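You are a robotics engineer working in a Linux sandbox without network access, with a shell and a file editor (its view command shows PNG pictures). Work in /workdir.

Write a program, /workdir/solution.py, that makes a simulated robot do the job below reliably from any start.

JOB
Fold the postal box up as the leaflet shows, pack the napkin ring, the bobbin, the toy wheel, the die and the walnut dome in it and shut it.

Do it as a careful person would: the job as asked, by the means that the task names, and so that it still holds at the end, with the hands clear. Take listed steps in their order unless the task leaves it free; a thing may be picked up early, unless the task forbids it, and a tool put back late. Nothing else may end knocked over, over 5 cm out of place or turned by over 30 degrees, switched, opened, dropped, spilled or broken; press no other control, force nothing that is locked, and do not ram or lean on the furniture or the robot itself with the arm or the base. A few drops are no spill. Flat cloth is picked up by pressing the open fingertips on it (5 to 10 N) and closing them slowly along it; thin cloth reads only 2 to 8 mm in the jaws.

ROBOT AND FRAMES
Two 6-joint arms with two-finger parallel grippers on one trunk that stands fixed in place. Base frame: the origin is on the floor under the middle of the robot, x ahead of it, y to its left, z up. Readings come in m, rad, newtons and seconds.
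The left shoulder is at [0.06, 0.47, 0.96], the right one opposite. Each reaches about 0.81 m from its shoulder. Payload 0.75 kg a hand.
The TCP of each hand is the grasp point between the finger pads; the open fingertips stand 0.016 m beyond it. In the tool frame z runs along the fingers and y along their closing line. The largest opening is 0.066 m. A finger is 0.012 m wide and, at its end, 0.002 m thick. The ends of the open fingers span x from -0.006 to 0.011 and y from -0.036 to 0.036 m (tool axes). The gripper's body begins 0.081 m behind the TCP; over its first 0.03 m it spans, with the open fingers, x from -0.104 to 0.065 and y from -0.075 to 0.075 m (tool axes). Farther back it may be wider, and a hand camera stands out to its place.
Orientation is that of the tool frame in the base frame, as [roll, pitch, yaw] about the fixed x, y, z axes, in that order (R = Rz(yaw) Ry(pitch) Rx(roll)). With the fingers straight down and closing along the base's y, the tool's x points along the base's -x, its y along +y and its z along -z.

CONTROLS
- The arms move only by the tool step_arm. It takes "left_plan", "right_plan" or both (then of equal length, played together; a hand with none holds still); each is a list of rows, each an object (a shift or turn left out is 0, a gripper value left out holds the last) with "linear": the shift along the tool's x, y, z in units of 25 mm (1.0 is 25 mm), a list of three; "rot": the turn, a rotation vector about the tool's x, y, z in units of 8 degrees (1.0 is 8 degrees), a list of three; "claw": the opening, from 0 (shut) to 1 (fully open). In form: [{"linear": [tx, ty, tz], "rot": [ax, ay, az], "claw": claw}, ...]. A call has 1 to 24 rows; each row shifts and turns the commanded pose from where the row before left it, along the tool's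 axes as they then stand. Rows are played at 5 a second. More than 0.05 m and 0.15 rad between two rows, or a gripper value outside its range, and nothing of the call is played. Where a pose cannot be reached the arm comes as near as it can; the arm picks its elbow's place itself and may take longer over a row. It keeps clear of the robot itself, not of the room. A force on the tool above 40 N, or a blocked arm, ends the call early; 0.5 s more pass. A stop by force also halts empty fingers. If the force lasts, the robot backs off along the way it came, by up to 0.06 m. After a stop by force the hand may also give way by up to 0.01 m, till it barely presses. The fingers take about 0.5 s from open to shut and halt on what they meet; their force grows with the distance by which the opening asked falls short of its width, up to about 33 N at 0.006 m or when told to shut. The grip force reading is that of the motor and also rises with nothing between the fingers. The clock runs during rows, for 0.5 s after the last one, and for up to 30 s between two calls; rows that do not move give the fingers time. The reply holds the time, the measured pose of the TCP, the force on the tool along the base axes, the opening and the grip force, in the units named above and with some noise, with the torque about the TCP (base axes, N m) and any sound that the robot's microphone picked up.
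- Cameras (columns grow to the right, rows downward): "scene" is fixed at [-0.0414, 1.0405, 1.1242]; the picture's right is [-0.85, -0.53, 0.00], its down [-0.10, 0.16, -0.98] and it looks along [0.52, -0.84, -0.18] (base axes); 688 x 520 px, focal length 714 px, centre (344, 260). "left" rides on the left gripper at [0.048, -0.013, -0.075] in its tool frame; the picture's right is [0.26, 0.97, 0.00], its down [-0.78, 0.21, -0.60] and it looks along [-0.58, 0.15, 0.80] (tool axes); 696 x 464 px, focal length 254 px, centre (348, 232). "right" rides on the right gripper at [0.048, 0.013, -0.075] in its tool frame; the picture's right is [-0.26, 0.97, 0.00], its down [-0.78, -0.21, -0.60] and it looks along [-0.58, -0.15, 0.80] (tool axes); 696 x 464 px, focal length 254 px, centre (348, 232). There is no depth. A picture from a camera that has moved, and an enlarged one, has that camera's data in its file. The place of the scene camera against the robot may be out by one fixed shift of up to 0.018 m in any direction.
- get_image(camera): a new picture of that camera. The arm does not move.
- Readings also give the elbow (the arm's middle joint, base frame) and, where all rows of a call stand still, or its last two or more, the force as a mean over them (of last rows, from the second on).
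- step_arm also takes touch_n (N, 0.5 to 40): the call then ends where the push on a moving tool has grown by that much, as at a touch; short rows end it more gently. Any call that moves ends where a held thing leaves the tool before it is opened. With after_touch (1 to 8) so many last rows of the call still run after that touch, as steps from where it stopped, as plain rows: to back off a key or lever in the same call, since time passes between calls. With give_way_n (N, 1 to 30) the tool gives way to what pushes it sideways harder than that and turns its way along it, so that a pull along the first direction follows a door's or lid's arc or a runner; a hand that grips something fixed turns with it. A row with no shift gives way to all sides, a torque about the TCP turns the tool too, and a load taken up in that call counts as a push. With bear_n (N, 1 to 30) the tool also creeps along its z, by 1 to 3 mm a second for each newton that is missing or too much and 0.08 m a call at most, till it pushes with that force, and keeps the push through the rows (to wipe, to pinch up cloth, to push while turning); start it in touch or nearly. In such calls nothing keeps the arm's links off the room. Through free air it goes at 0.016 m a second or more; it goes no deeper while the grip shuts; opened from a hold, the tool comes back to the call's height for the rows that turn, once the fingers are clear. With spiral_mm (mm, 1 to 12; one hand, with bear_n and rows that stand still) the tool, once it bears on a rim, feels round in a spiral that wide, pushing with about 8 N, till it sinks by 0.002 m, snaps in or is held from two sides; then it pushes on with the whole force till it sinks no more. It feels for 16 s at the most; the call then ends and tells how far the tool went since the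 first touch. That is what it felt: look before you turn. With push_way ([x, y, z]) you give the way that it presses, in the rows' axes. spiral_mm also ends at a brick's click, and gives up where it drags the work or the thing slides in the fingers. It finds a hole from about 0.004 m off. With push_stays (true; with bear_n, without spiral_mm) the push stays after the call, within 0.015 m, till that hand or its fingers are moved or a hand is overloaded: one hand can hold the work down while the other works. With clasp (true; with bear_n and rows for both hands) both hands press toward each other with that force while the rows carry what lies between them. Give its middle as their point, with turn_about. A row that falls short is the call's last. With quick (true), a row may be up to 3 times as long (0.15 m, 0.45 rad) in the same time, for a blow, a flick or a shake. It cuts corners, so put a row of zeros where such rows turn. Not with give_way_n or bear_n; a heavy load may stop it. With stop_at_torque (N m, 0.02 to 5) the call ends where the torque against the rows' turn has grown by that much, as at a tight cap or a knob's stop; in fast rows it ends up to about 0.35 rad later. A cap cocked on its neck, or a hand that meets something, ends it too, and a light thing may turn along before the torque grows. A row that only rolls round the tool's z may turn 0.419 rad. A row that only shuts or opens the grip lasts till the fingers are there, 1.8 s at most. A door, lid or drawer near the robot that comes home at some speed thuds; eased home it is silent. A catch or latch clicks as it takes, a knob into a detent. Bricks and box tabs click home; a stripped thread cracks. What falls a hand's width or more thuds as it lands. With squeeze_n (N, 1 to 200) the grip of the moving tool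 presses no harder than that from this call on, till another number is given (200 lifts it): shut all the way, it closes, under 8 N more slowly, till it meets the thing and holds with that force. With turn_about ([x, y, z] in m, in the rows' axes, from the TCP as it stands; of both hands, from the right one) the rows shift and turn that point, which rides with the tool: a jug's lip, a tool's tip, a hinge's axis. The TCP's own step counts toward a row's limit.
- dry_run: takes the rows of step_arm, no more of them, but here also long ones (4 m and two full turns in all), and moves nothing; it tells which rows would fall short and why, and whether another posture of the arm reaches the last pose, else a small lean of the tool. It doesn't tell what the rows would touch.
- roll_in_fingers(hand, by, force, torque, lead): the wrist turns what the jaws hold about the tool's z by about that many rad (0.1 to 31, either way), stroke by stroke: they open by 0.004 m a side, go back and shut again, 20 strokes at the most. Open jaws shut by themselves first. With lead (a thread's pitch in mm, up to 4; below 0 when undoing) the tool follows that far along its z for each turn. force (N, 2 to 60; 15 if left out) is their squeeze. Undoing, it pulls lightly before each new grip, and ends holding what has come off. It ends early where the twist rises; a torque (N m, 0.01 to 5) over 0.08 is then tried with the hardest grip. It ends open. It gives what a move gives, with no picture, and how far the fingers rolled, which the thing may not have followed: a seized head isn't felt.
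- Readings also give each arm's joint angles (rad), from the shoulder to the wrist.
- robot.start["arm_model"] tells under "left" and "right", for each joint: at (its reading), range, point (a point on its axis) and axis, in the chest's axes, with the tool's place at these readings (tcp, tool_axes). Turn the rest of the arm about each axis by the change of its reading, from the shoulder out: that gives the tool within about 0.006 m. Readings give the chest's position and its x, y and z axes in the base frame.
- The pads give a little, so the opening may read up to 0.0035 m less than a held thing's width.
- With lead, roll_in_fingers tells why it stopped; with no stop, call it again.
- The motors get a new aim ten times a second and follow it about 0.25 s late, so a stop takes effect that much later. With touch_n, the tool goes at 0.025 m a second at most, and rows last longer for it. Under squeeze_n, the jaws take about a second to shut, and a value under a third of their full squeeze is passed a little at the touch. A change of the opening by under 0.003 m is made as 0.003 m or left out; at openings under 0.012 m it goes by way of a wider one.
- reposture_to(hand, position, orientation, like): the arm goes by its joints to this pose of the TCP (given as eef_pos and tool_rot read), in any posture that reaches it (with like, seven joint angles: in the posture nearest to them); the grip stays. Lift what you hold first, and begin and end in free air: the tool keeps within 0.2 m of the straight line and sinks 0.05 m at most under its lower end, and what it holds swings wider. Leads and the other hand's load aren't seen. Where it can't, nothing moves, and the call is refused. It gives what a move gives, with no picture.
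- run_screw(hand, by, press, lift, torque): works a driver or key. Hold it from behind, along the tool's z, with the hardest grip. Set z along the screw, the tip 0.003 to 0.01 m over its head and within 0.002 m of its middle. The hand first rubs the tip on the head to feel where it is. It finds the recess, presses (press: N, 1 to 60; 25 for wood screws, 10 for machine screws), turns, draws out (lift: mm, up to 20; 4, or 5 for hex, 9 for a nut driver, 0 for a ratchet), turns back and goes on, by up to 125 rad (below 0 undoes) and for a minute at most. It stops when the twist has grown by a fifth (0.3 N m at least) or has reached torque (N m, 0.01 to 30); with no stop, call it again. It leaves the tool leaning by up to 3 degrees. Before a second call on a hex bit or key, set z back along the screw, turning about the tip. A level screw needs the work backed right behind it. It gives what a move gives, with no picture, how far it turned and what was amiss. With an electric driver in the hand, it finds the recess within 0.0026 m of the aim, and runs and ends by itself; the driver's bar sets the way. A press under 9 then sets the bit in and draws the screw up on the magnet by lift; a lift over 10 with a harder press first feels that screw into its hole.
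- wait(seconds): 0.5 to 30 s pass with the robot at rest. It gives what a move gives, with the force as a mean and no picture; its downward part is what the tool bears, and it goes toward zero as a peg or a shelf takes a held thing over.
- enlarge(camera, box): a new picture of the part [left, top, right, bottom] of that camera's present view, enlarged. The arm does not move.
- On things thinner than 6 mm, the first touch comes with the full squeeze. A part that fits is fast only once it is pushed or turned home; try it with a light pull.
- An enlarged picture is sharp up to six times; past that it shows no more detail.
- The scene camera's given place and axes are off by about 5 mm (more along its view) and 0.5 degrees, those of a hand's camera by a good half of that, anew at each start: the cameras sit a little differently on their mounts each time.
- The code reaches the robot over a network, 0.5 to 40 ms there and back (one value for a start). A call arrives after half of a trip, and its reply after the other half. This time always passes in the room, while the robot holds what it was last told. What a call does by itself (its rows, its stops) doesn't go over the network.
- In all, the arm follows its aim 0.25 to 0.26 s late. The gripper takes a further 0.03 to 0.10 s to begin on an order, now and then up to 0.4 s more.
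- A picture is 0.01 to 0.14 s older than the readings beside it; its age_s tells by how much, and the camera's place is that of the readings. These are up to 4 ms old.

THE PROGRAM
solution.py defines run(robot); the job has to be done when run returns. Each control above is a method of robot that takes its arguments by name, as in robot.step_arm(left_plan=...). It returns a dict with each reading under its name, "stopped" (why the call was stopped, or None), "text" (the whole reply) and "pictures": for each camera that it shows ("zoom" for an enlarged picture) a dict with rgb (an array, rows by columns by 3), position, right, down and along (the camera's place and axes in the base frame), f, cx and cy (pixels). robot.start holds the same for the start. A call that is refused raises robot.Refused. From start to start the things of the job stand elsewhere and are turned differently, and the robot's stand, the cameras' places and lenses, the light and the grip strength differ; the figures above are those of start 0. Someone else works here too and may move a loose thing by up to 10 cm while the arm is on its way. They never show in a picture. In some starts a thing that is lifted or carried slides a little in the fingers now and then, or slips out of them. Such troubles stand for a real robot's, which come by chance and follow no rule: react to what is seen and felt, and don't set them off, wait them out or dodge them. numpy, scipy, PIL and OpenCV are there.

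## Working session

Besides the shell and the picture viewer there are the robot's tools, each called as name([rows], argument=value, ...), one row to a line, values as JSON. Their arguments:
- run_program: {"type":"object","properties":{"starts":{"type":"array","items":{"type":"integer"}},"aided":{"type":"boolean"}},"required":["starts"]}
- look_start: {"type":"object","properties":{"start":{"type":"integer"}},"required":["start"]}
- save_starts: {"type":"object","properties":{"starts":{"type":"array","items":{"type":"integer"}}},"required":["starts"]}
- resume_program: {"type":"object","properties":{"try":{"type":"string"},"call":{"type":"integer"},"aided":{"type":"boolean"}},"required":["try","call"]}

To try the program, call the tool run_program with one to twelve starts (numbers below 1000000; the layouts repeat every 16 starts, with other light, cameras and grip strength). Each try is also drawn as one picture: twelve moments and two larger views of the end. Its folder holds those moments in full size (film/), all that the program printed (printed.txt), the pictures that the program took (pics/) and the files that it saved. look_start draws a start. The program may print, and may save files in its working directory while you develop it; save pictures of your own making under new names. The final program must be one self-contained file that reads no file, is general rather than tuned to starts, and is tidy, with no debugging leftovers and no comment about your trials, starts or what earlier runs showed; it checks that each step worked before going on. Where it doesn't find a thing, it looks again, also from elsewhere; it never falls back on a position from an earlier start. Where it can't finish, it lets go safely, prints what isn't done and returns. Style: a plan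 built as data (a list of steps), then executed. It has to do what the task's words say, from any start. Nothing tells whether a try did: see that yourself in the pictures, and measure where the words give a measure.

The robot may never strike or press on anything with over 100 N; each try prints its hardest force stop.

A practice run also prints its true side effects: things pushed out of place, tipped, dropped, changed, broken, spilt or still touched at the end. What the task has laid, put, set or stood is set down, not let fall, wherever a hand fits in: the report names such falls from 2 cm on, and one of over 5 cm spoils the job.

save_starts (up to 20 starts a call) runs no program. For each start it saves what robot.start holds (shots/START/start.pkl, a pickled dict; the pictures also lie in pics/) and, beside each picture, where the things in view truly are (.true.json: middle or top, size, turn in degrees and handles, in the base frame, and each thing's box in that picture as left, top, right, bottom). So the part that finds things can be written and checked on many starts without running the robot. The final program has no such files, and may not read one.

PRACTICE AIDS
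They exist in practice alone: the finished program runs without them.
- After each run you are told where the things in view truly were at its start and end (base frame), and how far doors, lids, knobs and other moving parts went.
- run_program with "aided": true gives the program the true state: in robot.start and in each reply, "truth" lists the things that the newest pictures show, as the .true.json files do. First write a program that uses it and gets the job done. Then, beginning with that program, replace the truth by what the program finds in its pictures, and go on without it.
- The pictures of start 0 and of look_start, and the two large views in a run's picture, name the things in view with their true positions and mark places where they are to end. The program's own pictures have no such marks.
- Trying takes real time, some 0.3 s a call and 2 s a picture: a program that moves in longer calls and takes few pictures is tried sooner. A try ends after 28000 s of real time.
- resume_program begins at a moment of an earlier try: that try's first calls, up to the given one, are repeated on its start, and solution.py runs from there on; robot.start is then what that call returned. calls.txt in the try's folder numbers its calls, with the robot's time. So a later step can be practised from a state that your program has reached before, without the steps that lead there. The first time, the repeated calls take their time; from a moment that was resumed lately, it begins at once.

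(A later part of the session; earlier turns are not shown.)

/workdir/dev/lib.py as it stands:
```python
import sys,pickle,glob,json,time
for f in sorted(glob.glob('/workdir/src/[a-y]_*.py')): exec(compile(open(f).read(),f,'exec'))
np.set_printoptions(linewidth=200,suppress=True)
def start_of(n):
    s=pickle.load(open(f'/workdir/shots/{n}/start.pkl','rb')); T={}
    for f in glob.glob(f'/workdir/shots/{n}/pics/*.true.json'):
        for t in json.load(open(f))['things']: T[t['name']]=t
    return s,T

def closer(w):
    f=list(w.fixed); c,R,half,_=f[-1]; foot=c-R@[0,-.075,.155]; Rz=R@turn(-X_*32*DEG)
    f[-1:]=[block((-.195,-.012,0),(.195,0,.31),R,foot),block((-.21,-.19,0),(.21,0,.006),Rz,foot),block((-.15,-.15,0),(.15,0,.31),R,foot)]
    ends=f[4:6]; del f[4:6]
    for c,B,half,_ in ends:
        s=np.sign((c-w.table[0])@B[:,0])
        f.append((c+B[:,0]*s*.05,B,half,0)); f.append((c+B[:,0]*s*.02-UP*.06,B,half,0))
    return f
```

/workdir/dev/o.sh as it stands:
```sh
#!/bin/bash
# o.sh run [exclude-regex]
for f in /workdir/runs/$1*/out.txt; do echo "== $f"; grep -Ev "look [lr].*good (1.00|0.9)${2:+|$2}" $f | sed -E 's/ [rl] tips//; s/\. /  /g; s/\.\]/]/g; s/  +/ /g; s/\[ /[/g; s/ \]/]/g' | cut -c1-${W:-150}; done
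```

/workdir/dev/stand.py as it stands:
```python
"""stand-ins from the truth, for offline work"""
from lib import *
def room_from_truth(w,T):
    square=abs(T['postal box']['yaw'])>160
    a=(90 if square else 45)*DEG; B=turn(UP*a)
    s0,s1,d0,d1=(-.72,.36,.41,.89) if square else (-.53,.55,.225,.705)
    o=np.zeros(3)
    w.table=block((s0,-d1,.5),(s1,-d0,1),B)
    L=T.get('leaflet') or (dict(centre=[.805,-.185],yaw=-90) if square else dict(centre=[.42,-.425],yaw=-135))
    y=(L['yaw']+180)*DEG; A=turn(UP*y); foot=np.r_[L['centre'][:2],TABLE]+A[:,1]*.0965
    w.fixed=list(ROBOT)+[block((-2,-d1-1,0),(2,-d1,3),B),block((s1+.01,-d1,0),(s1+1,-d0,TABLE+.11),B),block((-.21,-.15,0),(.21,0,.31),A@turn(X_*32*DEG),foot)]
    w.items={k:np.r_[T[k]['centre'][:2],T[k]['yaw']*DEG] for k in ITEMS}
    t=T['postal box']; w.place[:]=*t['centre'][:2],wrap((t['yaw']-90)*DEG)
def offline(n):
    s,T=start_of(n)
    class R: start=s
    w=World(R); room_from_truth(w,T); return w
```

```bash
cd /workdir && cat src/l_plan.py
```

```text
# ---------------------------------------------------------------- where the box has to lie for each step

ENOUGH = 0.15                                                   # the least score at which a way is taken


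def fitness(way, hand, places, world, solids):
    """How well a hand can go a way with the box at each place; 1 is ample room in the joints and all round."""
    t, B = box_frame(places)
    fit = np.full(len(places), -1.0)
    wrists = placed(way.p - 0.2 * way.R[..., 2], t, B) - shoulder(hand)
    i = np.flatnonzero((wrists ** 2).sum(2).max(1) < 0.602 ** 2)
    if len(i):
        p, R = placed(way.p, t[i], B[i]), B[i, None] @ way.R
        q = inverse(hand, p, R)
        fit[i] = np.minimum(joint_margin(q) / 0.12, -distance(placed(way.support, t[i], B[i]), [world.table]).max(1) / 0.012)
        p, R, q, i = (part[fit[i] > 0] for part in (p, R, q, i))
    if len(i):
        gaps = np.minimum(distance(placed(way.outline, t[i], B[i]), solids).min(1),
                          distance(link_points(hand, q, p, R), solids).min((1, 2)) - 0.035)
        fit[i] = np.minimum(fit[i], gaps / 0.015)
    return np.minimum(fit, 1.3) - way.cost


def best_ways(ways, places, world, solids):
    """For each place the best score, and the numbers of that way and of its hand."""
    front = int(level(world.place[2]) @ (shoulder("right") - shoulder("left")) > 0)
    best, choice, known = np.full(len(places), -1.0), np.zeros((len(places), 2), int), {}
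    for k in np.argsort([way.cost for way in ways]):
        way = ways[k]
        if not all(len(suit) for _, suit, _ in way.helpers):
            continue
        for h in {None: (0, 1), "left": (0,), "right": (1,), "front": (front,), "back": (1 - front,)}[way.role]:
            i = np.flatnonzero(best < 1.3 - way.cost)
            score = fitness(way, HANDS[h], places[i], world, solids)
            for n, (holders, suit, _) in enumerate(way.helpers):
                if (h, n) not in known:
                    known[h, n] = np.array([fitness(other, HANDS[1 - h], places, world, solids) for other in holders])
                score = np.minimum(score, known[h, n][suit][:, i].max(0)) + 0.01 * score
            better = score > best[i]
            best[i[better]], choice[i[better]] = score[better], (k, h)
    return best, choice


def chosen(world, ways, choice):
    """The way with these numbers, and for each task of the other hand the best way that keeps clear of this arm."""
    def score(holder, links):
        fit = fitness(holder, other, world.place[None], world, world.fixed)[0]
        gap = cdist(placed(BODY, holder.p, holder.R).reshape(-1, 3), links.reshape(-1, 3)).min()
        return fit > 0, min(fit, (gap - 0.045) / 0.02 - holder.cost)

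    way, other, (t, B) = ways[choice[0]], HANDS[1 - choice[1]], box_frame(world.place)
    way.hand, p, R = HANDS[choice[1]], placed(way.p, t, B), B @ way.R
    links = world.point_in_box(link_points(way.hand, inverse(way.hand, p, R), p, R))
    way.holders = [max((holders[k] for k in suit), key=lambda holder: score(holder, links[during]))
                   for holders, suit, during in way.helpers]
    for holder in way.holders:
        holder.hand = other
    return way


def card_points(angles):
    """Points along the card's cut edges and over its panels, box frame."""
    frames = panel_frames(angles)
    grid = np.array(list(product(np.arange(-320, 180, 30), np.arange(-120, 121, 30)))) * MM
    return np.vstack([edge_points(angles, slice(None, None, 6))[0]] + [
        grid[inside(PANELS[name]["poly"], grid)] @ R[:, :2].T + t for name, (R, t) in frames.items()])


def lying(stages, places, world):
    """How well the card lies at each place, at all these angles: clear of what stands round it, its base on the table."""
    t, B = box_frame(places)
    over = distance(placed(np.c_[PANELS["base"]["poly"], np.zeros(4)], t, B), [world.table]).max(1)
    pts = np.unique(np.vstack([card_points(angles) for angles in stages]).round(4), axis=0)
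    return np.minimum(distance(placed(pts, t, B), world.fixed).min(1) / 0.012, 0.95 - over / 0.07)


def stages_of(step, angles):
    """The card's angles before a step, half way and after it. Any stroke may take its panel past the upright."""
    after = step.result(angles)
    upright = [bent(angles, step.name, 90)] if isinstance(step, Fold) else []
    return [angles, {name: (angles[name] + after[name]) / 2 for name in angles}, after, *upright]


def low_points(angles, ways=()):
    """Where the card and the hands come as low as the things stand, box frame."""
    pts = np.vstack([card_points(angles), *(way.outline for way in ways)])
    return pts[pts[:, 2] < 0.042]


class Planner:
    """Chooses a place of the box for each step, gets it there, and clears the things out of its way."""

    def __init__(self, world):
        self.world, self.known, self.tables, self.reaches = world, {}, {}, {}
        self.passed_on, self.failed = set(), []
        centre, axes_of, half, _ = world.table

        def grid(margin, *steps):
            spans = (np.arange(margin - size, size - margin, step) for size, step in zip(half, steps))
            return centre[:2] + np.array(list(product(*spans))) @ axes_of[:2, :2].T

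        square = np.arctan2(*axes_of[1::-1, 0])
        square += np.pi * (abs(wrap(square - world.place[2])) > np.pi / 2)
        headings = {round(wrap(square + a * DEG - world.place[2]) / (4 * DEG)) for a in (-20, -10, 0, 10, 20)}
        places = np.array([(*spot, world.place[2] + k * 4 * DEG) for spot in grid(0.05, 0.02, 0.012) for k in headings])
        far = np.array([np.linalg.norm(places[:, :2] - shoulder(hand)[:2], axis=1) for hand in HANDS])
        near = (far.min(0) < 0.7) & (far.max(0) < 0.9)
        self.places = places[near & (lying([dict.fromkeys(NAMES[1:], 90 * DEG)], places, world) > 0.45)]
        spots = grid(0.04, 0.02, 0.02)
        room = distance(np.c_[spots, np.full(len(spots), TABLE + 0.045)], world.fixed)
        self.nooks = spots[(room > 0) & (room <= 0.045)]
        self.spots = spots[(room > 0.045) & (np.linalg.norm(spots - world.place[:2] - 0.25 * level(square)[:2], axis=1) < 0.45)]

    def ways(self, step, angles):
        key = step, *(round(a / (6 * DEG)) for a in angles.values())
            self.known[key] = step.ways(angles)
            for way in self.known[key]:
                way.cost += sum(0.15 for failed, R in self.failed if failed is step and np.abs(way.R[1] - R).max() < 0.08)

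    def distrust(self, step, way):
        """Prefer other ways to one that has failed."""
        self.failed.append((step, way.R[1]))
        self.forget(step)

    def forget(self, step):
        self.known, self.tables = ({key: value for key, value in kept.items() if key[0] is not step}
                                   for kept in (self.known, self.tables))

    def scores(self, step, angles, places, slack=0.0):
        """The step's ways, with the best score and the choice among them at each place."""
        ways, lies = self.ways(step, angles), lying(stages_of(step, angles), places, self.world) + slack
        score, choice = np.full(len(lies), -1.0), np.zeros((len(lies), 2), int)
        if isinstance(step, Pack):
            score = step.scores(self.world, ways, angles, places) if step.name in self.world.items else lies
        else:
            score[lies > 0], choice[lies > 0] = best_ways(ways, places[lies > 0], self.world, self.world.fixed)
        return ways, np.minimum(score, lies), choice

    def room_left(self, ways, choice, angles, places, names):
        """How far the card and the hand stay from each of these things, at each place."""
        t, B = box_frame(places)
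        at = np.einsum("kni,nij->nkj", np.array([self.world.items[name] for name in names]).reshape(-1, 1, 3) - t, B)
        gaps = cKDTree(low_points(angles)[:, :2]).query(at[..., :2])[0]
        for k in np.unique(choice[:, 0]):
            pts, i = ways[k].outline[ways[k].outline[:, 2] < 0.042, :2], choice[:, 0] == k
            gaps[i] = np.minimum(gaps[i], cKDTree(pts).query(at[i, :, :2])[0])
        return gaps

    def route(self, steps, angles, stuck, drags):
        """For each step a place of the box, the way that suits there, the card's angles and the cost."""
        world, places, names = self.world, np.vstack([self.world.place, self.places]), list(self.world.items)
        moved = np.array(list(product((0, 1), repeat=len(names))), bool).reshape(2 ** len(names), -1)
        value = (0.4 * moved.sum(1) ** 2 + moved @ [50 * (name in stuck) for name in names])[:, None]
        apart, spin = cdist(places[:, :2], places[:, :2]), cdist(places[:, 2:], places[:, 2:])
        efforts = np.where(spin <= 1.8 * apart, 0.8 + 2 * apart + spin, 30).astype("f4") * ~np.eye(len(places), dtype=bool)
        last, stages, stay, loaded = np.zeros(1, int), [], True, bool(world.packed)
        for step in steps:
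            key = step, *(at.tobytes() for at in world.items.values() if isinstance(step, Pack))
            if key not in self.tables:
                self.tables[key] = angles, *self.scores(step, angles, self.places)
            planned, ways, score, choice = self.tables[key]
            here = self.scores(step, planned if stages else angles, places[:1], 0.5) if stay else (ways, [-1], choice[:1])
            score, choice, stay = np.r_[here[1], score], np.vstack([here[2], choice]), here[1][0] > ENOUGH
            i = np.flatnonzero(score >= min(ENOUGH, score.max()))
            cost = np.where(score[i] > ENOUGH, (1.3 - np.minimum(score[i], 1.3)) ** 3, 8 + 12 * (score[i] <= 0))
            gaps = np.vstack([self.room_left(w, choice[k], angles, places[k], names) + slack
                              for w, k, slack in ((here[0], i[i == 0], 0.008), (ways, i[i > 0], 0))])
            moving = efforts[i][:, last] * np.float32(1 + loaded + max(drags - 1, 0) * (not stages))
            before = np.array([(moving + row).argmin(1) for row in value.astype("f4")])
            value = np.take_along_axis(value, before, 1) + moving[np.arange(len(i)), before]
            value += cost + 40 * (~moved @ (gaps < 0.04).T)
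            stages.append((i, before, cost, (here[0], ways), choice, angles))
            angles, last = step.result(angles), i
            if isinstance(step, Pack):
                moved, loaded = moved | (np.array(names) == step.name), True
        (subset, k), route = np.unravel_index(value.argmin(), value.shape), []
        for i, before, cost, ways, choice, angles in stages[::-1]:
            route.insert(0, (places[i[k]], ways[int(i[k] > 0)], choice[i[k]], angles, cost[k]))
            k = before[subset, k]
        return route

    def taken(self, route):
        """The table's ground that the card and the low parts of the hands need along a route."""
        last = self.world.place
        pts = [placed(low_points(self.world.angles), *box_frame(last))]
        for place, ways, choice, angles, _ in route:
            pts.append(placed(low_points(angles, [ways[choice[0]]]), *box_frame(place)))
            between = np.linspace(last, place, int(np.linalg.norm((place - last)[:2]) / 0.03) + 2)[1:-1]
            pts += list(placed(low_points(angles), *box_frame(between)))
            last = place
        return cKDTree(np.vstack(pts)[:, :2])

    def reach(self, hand, lean):
        """How well a hand, at a lean, can hold a thing on each spot of the bare table."""
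        if (hand, lean) not in self.reaches:
            p, R = holding("walnut dome", self.spots, lean, YAWS)
            score = np.minimum(joint_margin(inverse(hand, p, R)[..., None, :]) / 0.12, 1.3)
            i, j = np.nonzero(score > 0)
            score[i, j] = np.minimum(score[i, j], distance(placed(CORNERS, p[i, j], R[j]), self.world.fixed).min(1) / 0.02)
            self.reaches[hand, lean] = score.max(1) * (1 - (lean / 72) ** 2)
        return self.reaches[hand, lean]

    def free_spots(self, name, route=(), apart=0.068):
        others = np.array([at[:2] for other, at in self.world.items.items() if other != name] + [(9, 9)])
        return (cdist(self.spots, others).min(1) > apart) & (self.taken(route).query(self.spots)[0] > 0.048)

    def stand(self, name, merit, onward):
        """Stand a thing on the spot of the highest merit that it can be brought to and taken on from."""
        world, best = self.world, (0, None)
        options, was = picks(world, name), world.items[name]
        can = np.max([np.minimum(score.max(), self.reach(*key)) for key, (score, _) in options.items()] + [0 * merit], 0)
        merit = np.where((can > 0) & (merit > 0), merit + np.minimum(can, 0.6), 0) - np.linalg.norm(self.spots - was[:2], axis=1)
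        for k in np.argsort(-merit)[:40]:
            choice = merit[k] > 0 and best[0] < 0.5 and transport(world, name, options, self.spots[k])
            if choice:
                world.items[name] = np.r_[self.spots[k], choice[4]]
                best = max(best, (min(choice[0], onward()), k), key=lambda option: option[0])
                world.items[name] = was
        return best[1] is not None and carry(world, name, self.spots[best[1]])

    def park(self, name, route, packing):
        """Stand a thing off a route's ground, best where it is handy for packing, or else where the other hand can take it."""
        def easily():
            now = max((score.max() - abs(lean) / 150 for (_, lean), (score, _) in picks(self.world, name).items()), default=0)
            return max(now / 5, min(now, self.scores(packing[0], packing[1][3], packing[1][0][None])[1][0]))

        keys = list(product(HANDS, LEANS))
        reach = np.max([self.reach(*key) for key in keys], 0)
        handy = np.maximum(np.max([self.reach(*key) - abs(key[1]) / 100 for key in keys], 0), 0.25 * reach)
        handy /= 1 + (cdist(self.spots, np.vstack([self.nooks, self.spots[reach < 0.2]])) < 0.09).sum(1) / 15   # open ground is better
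        turns = [k for k in range(len(route) - 1, 0, -1) if (route[k][0] != route[k - 1][0]).any()]
        for stages, apart in [(len(route), 0.068), *((k, 0.057) for k in [len(route), *turns, 1])]:
            if self.stand(name, handy * self.free_spots(name, route[:stages], apart), easily):
                return True
        if name in self.passed_on:
            return False
        self.passed_on.add(name)
        tried, handy = picks(self.world, name), handy * self.free_spots(name, route[:1], 0.057)
        onward = np.max([np.minimum(self.reach(*key), np.minimum(self.reach(*key), handy).max())
                         for key in keys if key not in tried] + [0 * handy], 0)
        return self.stand(name, onward * self.free_spots(name), easily)

    def free(self, name, route, packing):
        """Get a thing out of a nook, or else take away one of the things that hem it in."""
        items = self.world.items
        near = sorted((np.linalg.norm((at - items[name])[:2]), other) for other, at in items.items() if other != name)
        return self.world.closely(self.park, name, route, packing[name]) or any(
            self.park(other, route, packing[other]) for apart, other in near if apart < 0.11)

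    def bring_nearer(self, name, to):
        """Stand a thing where a hand can take it on to a place in the box."""
        def onward():
            return (transport(world, name, picks(world, name), to, floor) or [0])[0]

        world, floor = self.world, TABLE + 2 * HALF
        merit = np.max([np.minimum(self.reach(hand, lean), hold_scores(
            world, hand, name, to, lean, YAWS, ITEMS[name][0] * MM + 0.008, floor).max()) for hand, lean in product(HANDS, LEANS)], 0)
        return self.stand(name, merit * self.free_spots(name), onward)

    def drag(self, to):
        """Press both fingertips on the card and slide it to a place, or as far that way as a hand can, if any can."""
        world, ways = self.world, []
        start, walls = world.place.copy(), panel_solids(world.angles, 5 * MM)
        held = [item_solid(name, at, HALF) for name, at in world.packed.items()]
        spots = list(product((0, 35), (0, 35, -35)))
        if bend(world.angles, "back wall") < 6:                 # fingertips that slip would push a raised one down
            spots += [(-35, 0), (-35, 35), (-35, -35), (-180, 0), (-240, 0)]
        for (u, v), yaw, lean, opening in product(spots, range(0, 360, 45), (0, 15, -15, 30, -30, 42, -42), (56, 8)):
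            if opening > 8 or held:
                R = axes(-UP, level(yaw * DEG)) @ turn(Y_ * lean * DEG)
                at = np.array([u, v, 1.5 + 4.8 * abs(sin(lean))]) * MM
                pose = at - R @ TIP, R, opening * MM
                tips = [at * [1, 1, 0] + s * R[:, 1] * opening * MM / 2 for s in (1, -1)]
                way = Way([raised(pose, 0.06), pose], (lean / 60) ** 2 + np.hypot(u + 40, v) / 900 + (opening < 56) / 4, tips)
                if way.room(walls, walls + held) > 0:
                    ways.append(way)
        across = world.table[1][:2, 1]
        sideways = np.r_[across * ((to - start)[:2] @ across), 0]
        for corner in (to, start + sideways, to - sideways):
            path = np.linspace(start, corner, 7)
            lies = lying([world.angles], path, world)
            if lies.min() > min(lies[0], lies[-1], 0.6) - 0.2 and np.linalg.norm((corner - start)[:2]) > 0.01:
                break
        else:
            path = np.linspace(start, to, 7)
        solids = world.fixed + [item_solid(*item) for item in world.items.items()]
        scores = np.array([[np.minimum.accumulate(fitness(way, hand, path, world, solids)) for hand in HANDS] for way in ways])
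        if not ways or scores[..., 1].max() <= ENOUGH:
            return False
        merit = np.where(scores > ENOUGH, scores + np.arange(7), -1)[..., 1:]
        k, h, far = np.unravel_index(merit.argmax(), merit.shape)
        self.slide(ways[k], world.arms[HANDS[h]], path[far + 1])
        return True

    def slide(self, way, arm, end):
        world, start = self.world, self.world.place.copy()
        world.rest(HANDS[arm.hand == "left"])
        world.travel(arm.hand, world.to_base(way.pose(0)))
        world.look(arm.hand)
        if np.linalg.norm((world.place - start)[:2]) > 0.025:
            return
        start = world.place.copy()
        pose = world.to_base(way.pose(1))
        arm.move([raised(pose, 10 * MM)], step=12 * MM, free=True)
        arm.move([pose], step=4 * MM, rest=0)
        arm.bear(pose, 12)
        first, length = arm.tip(), np.linalg.norm((end - start)[:2])
        pull = np.r_[unit((end - start)[:2]), 0] * 4
        for part in np.array_split(np.linspace(start, end, int(length / 0.01) + 5)[1:], int(length / 0.06) + 1):
            arm.press([(t + B @ way.p[1], B @ way.R[1]) for t, B in zip(*box_frame(part))], 12, step=14 * MM, shove=pull)
            note(world, arm, "drag")
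        share = (arm.tip() - first)[:2] @ (end - start)[:2] / length ** 2
        p, R = arm.pose()
        arm.move([(p + UP * 0.015, R), (p + UP * 0.08, R, OPEN)], step=15 * MM)
        world.place[:] = start + (end - start) * np.clip(share, 0, 1.1)
        world.disturbed(4 * MM + 0.05 * length, 3 * DEG)
        world.inspect(arm.hand, Raise.panels * int(bend(world.angles, "back wall") > 6))

    def prepare(self, steps):
        """Make the first of these steps possible, and give the way to do it."""
        world, step, stuck, drags, freed = self.world, steps[0], set(), 0, False
        angles = world.angles                                   # sliding the box leaves them as they are
        for _ in range(16):
            route = self.route(steps, angles, stuck, drags)
            if not drags and (route[0][0] != world.place).any():            # go by the card's angles as they have turned out
                self.tables = {key: table for key, table in self.tables.items()
                               if key[0] is not step or table[1] is self.ways(step, angles)}
                route = self.route(steps, angles, stuck, drags)
            place, ways, choice, _, cost = route[0]
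            report(world, route)
            packing = {later.name: (later, stage) for later, stage in zip(steps, route) if isinstance(later, Pack)}
            if cost > 10 and isinstance(step, Pack) and not freed:
                freed, step.relays = True, list(product(HANDS, HANDS))
                self.free(step.name, route, packing)
                self.forget(step)
                continue
            if cost > 10:
                raise Failed("there is no place for the box where the hands can do this")
            now, moving = self.taken(route[:1]), (place != world.place).any()
            in_way = [name for name, at in world.items.items() if now.query(at[:2])[0] < 0.03 + 0.008 * moving
                      and name not in stuck and (moving or not isinstance(step, Pack))]
            if in_way:
                in_way.sort(key=lambda name: -max((score.max() for score, _ in picks(world, name).values()), default=0))
                stuck = set() if any(self.park(name, route, packing[name]) for name in in_way) else stuck | set(in_way)
            elif not moving:
                return chosen(world, ways, choice)
            elif self.drag(place):
                drags += 1
                if stuck:                                       # the card may have pushed these along
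                    find_items(world, list(world.items))
            else:
                ways, score, choice = self.scores(step, angles, world.place[None], 0.5)
                if score[0] <= 0:
                    raise Failed("no hand can slide the box")
                return chosen(world, ways, choice[0])
        raise Failed("the box could not be brought into place")
```

```bash
cd /workdir && grep -n -A45 "MARK 700" runs/121_start93/printed.txt | cut -c1-330 | head -70; cat dev/off.py; cat dev/lg.py
```

```text
"""a world from a mark of a run, offline"""
import sys; sys.path.insert(0,'/workdir/dev')
from stand import *
import lib
def from_mark(run,call,shot=None):
    d,arms,last,true,k=pickle.load(open(glob.glob(f'/workdir/runs/{run}*/mark{call}.pkl')[0],'rb'))
    w=offline(0)
    w.x[:]=d.pop('x'); w.__dict__.update(d)
    for h,a in w.arms.items(): a.__dict__.update(arms[h])
    if shot: at_shot(w,run,shot)
    return w,k
def at_shot(w,run,n):
    s=[s for s in pickle.load(open(glob.glob(f'/workdir/runs/{run}*/shots.pkl')[0],'rb')) if s['n']>=n][0]
    w.x[:]=s['x']; w.angles=dict(s['angles']); w.items,w.packed=s['items']
import sys,pickle,glob; sys.path.insert(0,'/workdir/dev')
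from lib import *
L=pickle.load(open(glob.glob(f'/workdir/runs/{sys.argv[1]}*/log.pkl')[0],'rb')); a,b=map(int,sys.argv[2:4])
np.set_printoptions(linewidth=200,suppress=True)
for e in L:
    if a<=e['n']<=b and (len(sys.argv)<5 or e['h'][0]==sys.argv[4]):
        h=e['h']; q=np.array(e['r'][h+'_joint angles'])[JOINTS]
        print(e['n'],h[0],e['by'][:6],e['rows'],'q',q.round(2),'miss',((e['goal']-q)*1e3).round().astype(int),'aim-q',((e['aim']-q)*1e3).round().astype(int),'s',e['sense'].round().astype(int),'b',(e['bias']*1e3).round().astype(int)[:3],'F',np.round(e['r'][h+'_force']).astype(int))
```

```bash
cd /workdir && cat src/k_items.py src/m_run.py
```

```text
# ---------------------------------------------------------------- carrying the things

GRIPS = {"napkin ring": (15, 7), "bobbin": (28, 10), "toy wheel": (12, 5), "die": (17, 7),
         "walnut dome": (10, 3)}                                # height of the hold and the tips' way past it, mm
LEANS = (0, 12, -12, 24, -24, 34, -34, 42, -42, 49, -49, 56, -56)
YAWS = np.arange(0, 360, 15) * DEG


def holding(name, at, lean, yaws, floor=TABLE):
    """Tool poses that hold a thing standing at a place, closing along each of the yaws."""
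    R = box_frame(np.outer(yaws, UP))[1] @ axes(-UP, X_) @ turn(Y_ * lean * DEG)
    height, past = np.array(GRIPS[name]) * MM
    return np.asarray(at)[..., None, :2] @ np.eye(2, 3) + UP * (floor + height) + R @ (UP * past - TIP), R


def hovering(p, R):
    """Where the tool waits over a hold, with the thing in its camera's sight."""
    return p + UP * 0.04 - R[..., 2] * 0.025


def hold_scores(world, hand, name, at, lean, yaws, opening, floor=TABLE, card=True):
    """How well a hand can hold a thing at a place, at each yaw; 1 is ample."""
    p, R = holding(name, at, lean, yaws, floor)
    p, R = np.stack([p, hovering(p, R)], 1), np.stack([R, R], 1)
    q = world.arms[hand].joints_for(p, R)
    score = np.minimum(joint_margin(q) / 0.12, 1.3)
    i = np.flatnonzero(score > 0)
    if len(i):
        solids = world.obstacles(hand, but=name, arms=False, thick=HALF * card)
        gaps = [distance(placed(BODY, p[i], R[i]), solids) / 0.02, distance(fingers_at(p[i], R[i], opening), solids) / 0.006,
                (distance(link_points(hand, q[i], p[i], R[i]), solids) - 0.035) / 0.02,
                (placed(CORNERS, p[i], R[i])[..., 2] - TABLE) / 0.02]
        score[i] = np.min([score[i], *(gap.min((1, 2)) for gap in gaps)], 0)
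    return score * (1 - (lean / 72) ** 2)


def pick_yaws(world, name):
    """The ways in which the fingers may close on a thing, and how good each is. They set a die square by themselves."""
    if name != "die":
        return YAWS, 1
    askew = np.tile([0, 8, -8, 16, -16, 24, -24], 4)
    return world.items[name][2] + (np.repeat(range(0, 360, 90), 7) + askew) * DEG, 1 - (askew / 29) ** 2


def picks(world, name, card=True):
    """The scores and yaws of each hand and lean that can pick a thing up."""
    found, (yaws, merit) = {}, pick_yaws(world, name)
    for hand, lean in product(HANDS, LEANS):
        opening = min(OPEN, ITEMS[name][0] * MM + 0.022)
        score = hold_scores(world, hand, name, world.items[name], lean, yaws, opening, card=card) * merit
        if score.max() > 0:
            found[hand, lean] = score, yaws
    return found


def transport(world, name, options, to, floor=TABLE):
    """The best (score, hand, lean, yaw at the thing, yaw at the place) to bring a thing to a place."""
    best = (0, None)
    for (hand, lean), (first, yaws) in options.items():
        if first.max() > best[0]:
            second = hold_scores(world, hand, name, to, lean, YAWS, ITEMS[name][0] * MM + 0.008, floor)
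            arm = world.arms[hand]
            (pa, Ra), (pb, Rb) = holding(name, world.items[name], lean, yaws), holding(name, to, lean, YAWS)
            qa, qb = np.nan_to_num(arm.joints_for(pa, Ra)), np.nan_to_num(arm.joints_for(pb, Rb))
            far = 0.1 * np.abs(qa[:, None] - qb).max(2) + 0.02 * np.abs(qa - arm.goal).max(1)[:, None]
            score = np.minimum(first[:, None], second) / (1 + far)
            for i, j in zip(*np.unravel_index(np.argsort(-score, None)[:4], score.shape)):
                if score[i, j] > best[0] and world.passage(hand, name, (pa[i], Ra[i]), (pb[j], Rb[j]), 0.05 * (floor > TABLE)):
                    best = score[i, j], hand, lean, yaws[i], YAWS[j]
    return best if best[1] else None


def set_down(world, arm, hold, sure=False):
    """Lower what a hand carries, open the fingers as far as there is room, and go up. Unless sure, feel for things under it."""
    name, (p, R) = arm.load[0], hold
    arm.move([raised(hold, 12 * MM)], free=True)
    arm.move([raised(hold, -MM)], step=3 * MM)
    arm.insist((*raised(hold, -MM), arm.opening), 0, np.zeros(3), within=4 * MM)
    if arm.pose()[0][2] > p[2] + 10 * MM and not sure:
        raise Failed(f"something is under the {name}")
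    arm.load, solids = None, world.obstacles(arm.hand, name, arms=False, thick=HALF)
    roomy = [by for by in (0.02, 0.014) if distance(fingers_at(*arm.pose(), arm.width + by), solids).min() > 3 * MM]
    world.record(name, np.r_[(arm.tip() - R[:, 2] * GRIPS[name][1] * MM)[:2], np.arctan2(R[1, 1], R[0, 1])])
    arm.grip(min(OPEN, arm.width + max(roomy, default=0.009)), squeeze_n=200)
    arm.move([raised(hold, 0.035), (hovering(p, R), R)], step=10 * MM)
    note(world, arm, "left " + name, 2)


def put_back(world, arm):
    """Take what a hand carries back the way it came, or failing that, set it down where it is."""
    (hold, *way), (p, R) = arm.load[2], arm.pose()
    k = np.argmin([np.linalg.norm((at - p)[:2]) + 0.03 * np.linalg.norm(turn_of(axes_at.T @ R)) for at, axes_at in way])
    try:
        arm.move([(np.r_[p[:2], way[k][0][2]], R)], step=8 * MM, rest=0)
        arm.move(way[k::-2] + way[:1], step=25 * MM, spin=8 * DEG, free=True)
    except Failed:
        hold = np.r_[arm.pose()[0][:2], hold[0][2]], arm.pose()[1]
    if arm.load:
        set_down(world, arm, hold, sure=True)


def carry(world, name, to, slot=None):
    """Bring a thing to a place on the table, or to a slot in the box. Gives the hand that did it."""
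    width, floor = ITEMS[name][0] * MM, TABLE + 2 * HALF * (slot is not None)
    choice = transport(world, name, picks(world, name), to, floor)
    if choice is None:
        raise Failed(f"no hand can bring the {name} there")
    _, hand, lean, yaw, last_yaw = choice
    arm, was = world.arms[hand], world.items[name].copy()

    def hold_at(at, yaw, level_of=TABLE):
        return tuple(part[0] for part in holding(name, at, lean, [yaw], level_of))

    world.rest(arm.other.hand)
    p, R = hold_at(was, yaw)
    world.travel(hand, (hovering(p, R), R, OPEN))
    spot(world, hand, name)
    at = world.items[name]
    if name == "die":
        askew, most = wrap(4 * (at[2] - yaw)) / 4, max(abs(wrap(4 * (was[2] - yaw))) / 4, 16 * DEG)
        yaw += askew - np.clip(askew, -most, most)
    hold = hold_at(at, yaw)
    way = world.passage(hand, name, hold, hold_at(to, last_yaw), 0.05 * (slot is not None), 6 * MM)
    if np.linalg.norm((at - was)[:2]) > 15 * MM or not way:
        raise Moved(f"the {name} has moved")
    arm.move([(*raised(hold, 0.03), min(OPEN, width + 0.022))], free=True)
    arm.move([hold], free=True)
    arm.grip(0, squeeze_n=18)
    note(world, arm, "took " + name, 2)
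    if not width - 14 * MM < arm.width < width + 10 * MM:
        raise Failed(f"the {name} is not in the fingers")
    high = arm.pose()[0][2] - hold[0][2]
    way = [raised(pose, high) for pose in (hold, *way)]
    arm.load = name, arm.width, way
    try:
        arm.move(way[1:2], step=8 * MM, rest=0)
        arm.move(way[3::2], step=25 * MM, spin=8 * DEG, free=True)
        if slot is not None:
            heading, up = world.place[2], arm.tip()[2] - TABLE - GRIPS[name][0] * MM
            world.look(hand, held=[body + UP * up for body in item_bodies(name, arm.tip())])
            to, last_yaw = world.to_base((np.r_[slot, 0], np.eye(3)))[0], last_yaw + world.place[2] - heading
        set_down(world, arm, hold_at(to, last_yaw, floor + high))
    except Failed:
        if name in world.items and not arm.load:                # it has slipped out here
            world.items[name] = np.r_[arm.tip()[:2], 0]
        raise
    return hand


class Pack:
    """Set a thing down in the box. The things stand like the five on a die, so the fingers fit between them."""

    tries = 8
    panels = ["back wall", "lid"]
    SLOTS = {"napkin ring": (-38, -34), "bobbin": (-3, 0), "toy wheel": (-38, 34), "die": (32, -34), "walnut dome": (32, 34)}

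    def __init__(self, name):
        self.name, self.what, self.slot = name, f"pack the {name}", np.array(self.SLOTS[name]) * MM
        self.known, self.relays = {}, list(product(HANDS, HANDS))   # which hand may leave the thing for which
        self.barred = []                                        # places of box and thing with no way between them

    def done(self, world):
        return self.name in world.packed

    def result(self, angles):
        return angles

    def ways(self, angles):
        before = list(self.SLOTS.items())[:list(ITEMS).index(self.name)]
        walls, ways = panel_solids(angles, 2.5 * MM), []
        others = walls + [item_solid(name, np.array(slot) * MM, HALF) for name, slot in before]
        for lean in LEANS:
            for pose in zip(*holding(self.name, self.slot, lean, YAWS[::2], HALF), [(ITEMS[self.name][0] + 8) * MM] * 12):
                ways.append(Way([raised(pose, 0.06), pose], (lean / 70) ** 2, [(*self.slot, 0)], lean=lean))
        return [way for way in ways if way.room(walls) > 6 * MM and way.room((), others) > MM]

    def fetching(self, world, angles, places):
        """For each hand and lean, how well the thing can be picked up with the box at each place."""
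        (t, B), walls, scores = box_frame(places), panel_solids(angles, HALF), {}
        near = np.flatnonzero(np.linalg.norm(places[:, :2] - world.items[self.name][:2], axis=1) < 0.47)
        for key, (score, yaws) in picks(world, self.name, card=False).items():
            best = np.argsort(-score)[:8]
            p, R = holding(self.name, world.items[self.name], key[1], yaws[best])
            pts = np.concatenate([placed(CORNERS, p, R), fingers_at(p, R, OPEN)[:, FINGER_CORNERS]], 1)
            gaps = distance((pts[:, None] - t[near, None]) @ B[near], walls).min(2)
            scores[key] = np.full(len(places), score.max())
            scores[key][near] = np.minimum(score[best, None], gaps / 0.02 - 0.3).max(0)
        return scores

    def scores(self, world, ways, angles, places):
        """How well the thing can be packed with the box at each place: in one go, or by taking it anew on the way."""
        def put():
            return {(hand, lean): np.max([fitness(way, hand, places, world, world.fixed) for way in ways if way.lean == lean], 0)
                    for hand in HANDS for lean in {way.lean for way in ways}}

        puts = remembered(self.known, (places,), put)
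        takes = remembered(self.known, (places, *world.items.values()), lambda: self.fetching(world, angles, places))
        none = [np.full(len(places), -1.0)]
        anew = [0.6 * np.minimum(np.max([takes[key] for key in takes if key[0] == first] + none, 0),
                                 np.max([puts[key] for key in puts if key[0] == second and abs(key[1]) < 30] + none, 0))
                for first, second in self.relays]
        score = np.max([np.minimum(takes[key], puts[key]) for key in takes if key in puts] + anew + none, 0)
        for place, at in self.barred:
            score[np.linalg.norm(places[:, :2] - place, axis=1) + np.linalg.norm(world.items[self.name][:2] - at) < 0.05] = -1
        return score

    def do(self, world, way, planner):
        others = [at[:2] for at in world.packed.values()] + [(1, 1)]
        slots = np.array([self.SLOTS[self.name], *self.SLOTS.values(), *product(range(-50, 41, 5), range(-45, 46, 5))]) * MM
        slot = slots[np.minimum(cKDTree(others).query(slots)[0], 0.044).argmax()]
        to = world.to_base((np.r_[slot, 0], np.eye(3)))[0]
        least = 0.5 if any(step is self for step, _ in planner.failed) else ENOUGH / 2
        if (transport(world, self.name, picks(world, self.name), to, TABLE + 2 * HALF) or [0])[0] < least:
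            if not (planner.bring_nearer(self.name, to) or world.closely(planner.bring_nearer, self.name, to)):
                self.relays = [(hand, hand) for hand in HANDS] * (len(self.relays) > 2)
                self.barred.append((world.place[:2].copy(), world.items[self.name][:2]))
        check_contents(world, carry(world, self.name, to, slot))


# ---------------------------------------------------------------- the job

def make_plan():
    plan = [Fold(f"{side} side", *angles) for side in ("right", "left") for angles in ((24, 30), (55, 68), (84, 89, True))]
    plan += [Ear(f"{side} {end} ear") for end in ("front", "back") for side in ("right", "left")]
    plan += [Fold("inner wall", 16, 21), Bend("inner wall", 40, 54), Fold("inner wall", 74, 84, True)]
    plan += [Bend("front wall", 13, 21), Lock()]
    plan += [Fold(f"{side} lid wing", *angles) for side in ("right", "left") for angles in ((50, 68), (88, 94, True))]
    plan += [Fold("lid flap", 25, 54, True), Fold("lid flap", 50, 56, True)]
    return plan + [Lift(), Raise(), *map(Pack, ITEMS), Shut(), Home()]


def let_go(world):
    """After a mishap: set down what is carried, open the fingers and lift the hands clear, a pinning hand last."""
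    for arm in sorted(world.arms.values(), key=lambda arm: abs(arm.width - 4 * MM) < MM):
        if arm.load:
            put_back(world, arm)
            continue
        p, R = arm.pose()
        if arm.tip()[2] > TABLE + 0.1 and world.gaps(arm.hand, p[None], R[None], arm.width)[0] > 0.01:
            continue
        back = unit(UP - R[:, 2])
        try:
            arm.opening = arm.width if arm.squeeze < 5 else arm.opening
            arm.move([(p + UP * 4 * MM, R)])
            arm.grip(min(OPEN, arm.width + 0.014 * (arm.squeeze > 2)), squeeze_n=200)
            arm.move([(p + back * 0.03, R), (p + back * 0.05 + UP * 0.035, R)], step=12 * MM)
        except (Failed, world.robot.Refused):
            with suppress(Failed, world.robot.Refused):
                arm.grip(min(OPEN, arm.width + 0.014 * (arm.squeeze > 2)), squeeze_n=200)
                arm.swing(arm.q - [0, 0.2, 0, 0, 0, 0])


def take_stock(world, step):
    """Find out anew how the box and the things lie."""
    let_go(world)
    world.disturbed(15 * MM, 6 * DEG)
    near, far = sorted(HANDS, key=lambda hand: np.linalg.norm(world.arms[hand].tip()[:2] - world.place[:2]))
    try:
        world.rest(far)
    except Failed:                                              # the near arm may be in its way
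        world.rest(near)
        world.rest(far)
    world.inspect(near, step.panels)
    if world.items:
        find_items(world, list(world.items))


def carry_out(world, planner, steps):
    """Do the first of these steps, and try again till the pictures show it done."""
    step, tries = steps[0], 0.0
    unsure = isinstance(step, Shut)                             # the lid has not been in view while packing
    while unsure or not step.done(world):
        if tries >= step.tries + unsure:
            raise Failed(f"could not {step.what}")
        way = None
        try:
            if unsure:
                take_stock(world, step)
                unsure = False
                continue
            way = planner.prepare(steps)
            if way.role is None:
                world.rest(HANDS[way.hand == "left"])
            step.do(world, way, *[planner] * isinstance(step, Pack))
            tries += 1
        except Exception as trouble:
            print(f"Trying to {step.what}: {trouble}.")
            note_trouble(world, trouble)
            tries, unsure = tries + getattr(trouble, "weight", 1), True
            if way and not isinstance(trouble, Moved):
                planner.distrust(step, way)


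def run(robot):
    world, plan = World(robot), make_plan()
    packing = [step for step in plan if isinstance(step, Pack)]
    try:
        survey(world)
        planner = Planner(world)
        while plan:
            carry_out(world, planner, plan)
            plan = [step for step in packing if step not in plan and not step.done(world)] + plan[1:]
        print("The box is folded, packed and shut.")
    except Exception as trouble:
        print(f"Giving up: {trouble}. Not done: {'; '.join(step.what for step in plan)}.")
        with suppress(Failed, robot.Refused):
            let_go(world)
    for hand in HANDS:
        with suppress(Failed, robot.Refused):
            world.rest(hand)
```

```bash
cd /workdir && ls runs/121_start93 | head -30; grep -n "MARK" runs/121_start93/printed.txt | tail -5; cat dev/st.sh; tail -n 90 runs/121_start93/printed.txt | cut -c1-300 | head -70
```

```text
calls.txt
film
film.png
log.pkl
mark118.pkl
mark139.pkl
mark159.pkl
mark180.pkl
mark202.pkl
mark232.pkl
mark24.pkl
mark260.pkl
mark304.pkl
mark333.pkl
mark355.pkl
mark394.pkl
mark430.pkl
mark477.pkl
mark531.pkl
mark594.pkl
mark635.pkl
mark659.pkl
mark677.pkl
mark700.pkl
mark95.pkl
out.txt
p0004.png
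p0006.png
p0008.png
p0013.png
#!/bin/bash
# st.sh run k0 k1 [exclude] : the log of these steps
W=${W:-190} /workdir/dev/o.sh $1 "${4:-look . n .* good 0.[89]. dx[^{]*$|drag|down:}" | awk -v a="[$2]" -v b="[$3]" '/^MARK/ && index($0,a){p=1} /^MARK/ && index($0,b){print; p=0} p'
```

```bash
cd /workdir && grep -n -A40 "\[22\] raise" runs/121_start93/out.txt | cut -c1-330 | head -60
```

```text
373:MARK 700 1320s 1097s  [22] raise the back wall
374-  route from [0.328 0.327] 50 -> [0.356 0.306] 53 right cost 0.36 score 0.95 {'figures': (1, 28, 34)} 
375-  704 look l n 87 good 0.82 dx [0.5 0.1 0.2] err [7.1 3.4] 0.7 
376- 710 drag: l tips [54.7 20.1 3. ] [-1.3 17.2 3. ] lag [ 3.4 0.3 -0.3] F [-6. -9. 12.] w 56.1/56.0 sq 0
377-   T 713 {lid: -2, back wall: 10, box: (0.459, 0.026, 52.0, 0)}
378-  doubt 3.8  713 look l n 248 good 0.88 dx [ 5.8 -1.9 -0.5] err [4.1 1.4] 1.0 {'back wall': (8, 10), 'lid': (0, -2)}
379-  route from [0.348 0.307] 53 -> here right cost 0.36 score 0.89 {'figures': (1, 28, 34)} 
380-  718 look l n 97 good 1.00 dx [-2.  -0.6 -0.4] err [4.6 3. ] 0.9 
381- 724 pin: l tips [-0.7 3.1 1.3] [ 1.3 -0.4 1.3] lag [-0.3 -1.3 1.2] F [ 1. 8. 19.] w 4.1/4.0 sq 0
382-   STOP 726 stopped in row 2 (right hand): the force on the tool passed its limit at 48 N (the readings are from after the stop); th
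383-Trying to raise the back wall: a move of the right arm was stopped in row 2 (right hand): the force on the tool passed its limit at 48 N (the readings are from after the stop); the commanded pose is now the measured one.
384-  doubt 3.8  737 look l n 258 good 0.90 dx [ 1.4  1.7 -0.2] err [4.  2.3] 1.0 {'back wall': (8, 10), 'lid': (0, -2)}
385-  742 look r n 63 good 0.98 dx [ 0.4 -0.3 -0.1] err [3.9 2.3] 0.8 
386-  items toy 2.8 0.92 [4.1 3.2] bob 3.1 0.93 [3.1 5.2] wal 3.6 0.89 [4.6 4.7] die 3.7 0.91 [3.1 2.2] nap 11.9 0.61 [2.1 2.7]
387-  744 look r n 128 good 0.98 dx [-0.9  0.1 -0.3] err [4.3 2.8] 0.8 
388-  items toy 2.8 0.92 [3.7 2.7] wal 3.0 0.91 [2.7 3.7] bob 3.1 0.93 [2.7 4.7] die 3.4 0.91 [2.7 1.7] nap 7.1 0.78 [1.7 2.2]
389-  route from [0.349 0.307] 53 -> here right cost 0.51 score 0.80 {'figures': (1, 28, 24)} 
390-  749 look l n 96 good 1.00 dx [-0.7 -0.  -0.4] err [4.4 3.1] 0.8 
391- 754 pin: l tips [-0.4 2.1 1.4] [ 1.9 -1.9 1.4] lag [-0.8 -0.1 1.1] F [-0. -1. 24.] w 4.6/4.0 sq 0
392-   STOP 756 stopped in row 3 (right hand): the force on the tool passed its limit at 53 N (the readings are from after the stop); th
393-Trying to raise the back wall: a move of the right arm was stopped in row 3 (right hand): the force on the tool passed its limit at 53 N (the readings are from after the stop); the commanded pose is now the measured one.
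394-  doubt 3.9  766 look l n 257 good 0.89 dx [ 1.4  1.4 -0.1] err [4.6 1.5] 0.9 {'back wall': (8, 10), 'lid': (0, -2)}
395-  772 look r n 337 good 0.97 dx [-1.9 -0.5 -0.2] err [4.8 2.9] 1.1 
396-  items toy 2.2 0.93 [2.2 3.1] die 2.9 0.91 [2.2 1.1] wal 3.2 0.89 [2.2 5.6] nap 5.8 0.85 [1.2 3.1] bob 7.1 0.74 [0.2 2.1]
397-  route from [0.35  0.308] 53 -> here right cost 0.51 score 0.80 {'figures': (1, 28, 34)} 
398-   T 778 {inner wall: 99}
399-  778 look l n 100 good 0.99 dx [-0.1  0.2 -0.4] err [4.9 2.8] 1.0 
400- 783 pin: l tips [-1.5 1.8 1.4] [ 0.6 -1.9 1.4] lag [0.4 0.2 1.1] F [ 0. 3. 20.] w 4.3/4.0 sq 0
401-   STOP 785 stopped in row 3 (right hand): the force on the tool passed its limit at 60 N (the readings are from after the stop); th
402-Trying to raise the back wall: a move of the right arm was stopped in row 3 (right hand): the force on the tool passed its limit at 60 N (the readings are from after the stop); the commanded pose is now the measured one.
403-  doubt 3.8  796 look l n 250 good 0.90 dx [ 0.4  1.3 -0.1] err [4.8 2.1] 0.9 {'back wall': (8, 10), 'lid': (0, -2)}
404-  801 look r n 75 good 0.97 dx [-0.2 -0.4 -0. ] err [4.9 2.5] 0.7 
405-  items toy 2.8 0.92 [3.1 3. ] die 3.2 0.92 [2.1 2. ] bob 3.3 0.92 [2.1 3.5] wal 3.7 0.89 [3.6 3. ] nap 9.7 0.67 [2.6 2.5]
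406-  803 look r n 204 good 0.96 dx [-0.3  0.3 -0.3] err [5.2 2.6] 0.6 
407-  items toy 2.8 0.92 [2.8 2.9] wal 3.2 0.91 [3.3 1.4] die 3.2 0.92 [1.8 1.9] bob 3.3 0.92 [1.8 3.4] nap 6.7 0.80 [2.3 2.4]
408-  route from [0.35 0.31] 53 -> here right cost 0.66 score 0.65 {'figures': (1, 28, 34)} 
409-  809 look l n 94 good 1.00 dx [-0.2 -0.6 -0.2] err [4.9 2.9] 0.7 
410- 815 pin: l tips [-1.4 1.8 1.5] [ 0.2 -0.9 1.5] lag [ 0.6 -0.4 1. ] F [ 1. 3. 21.] w 3.2/4.0 sq 0
411-   STOP 817 stopped in row 3 (right hand): the force on the tool passed its limit at 46 N (the readings are from after the stop); th
412-Trying to raise the back wall: a move of the right arm was stopped in row 3 (right hand): the force on the tool passed its limit at 46 N (the readings are from after the stop); the commanded pose is now the measured one.
413-   T 828 {box: (0.461, 0.023, 52.0, 0)}
```

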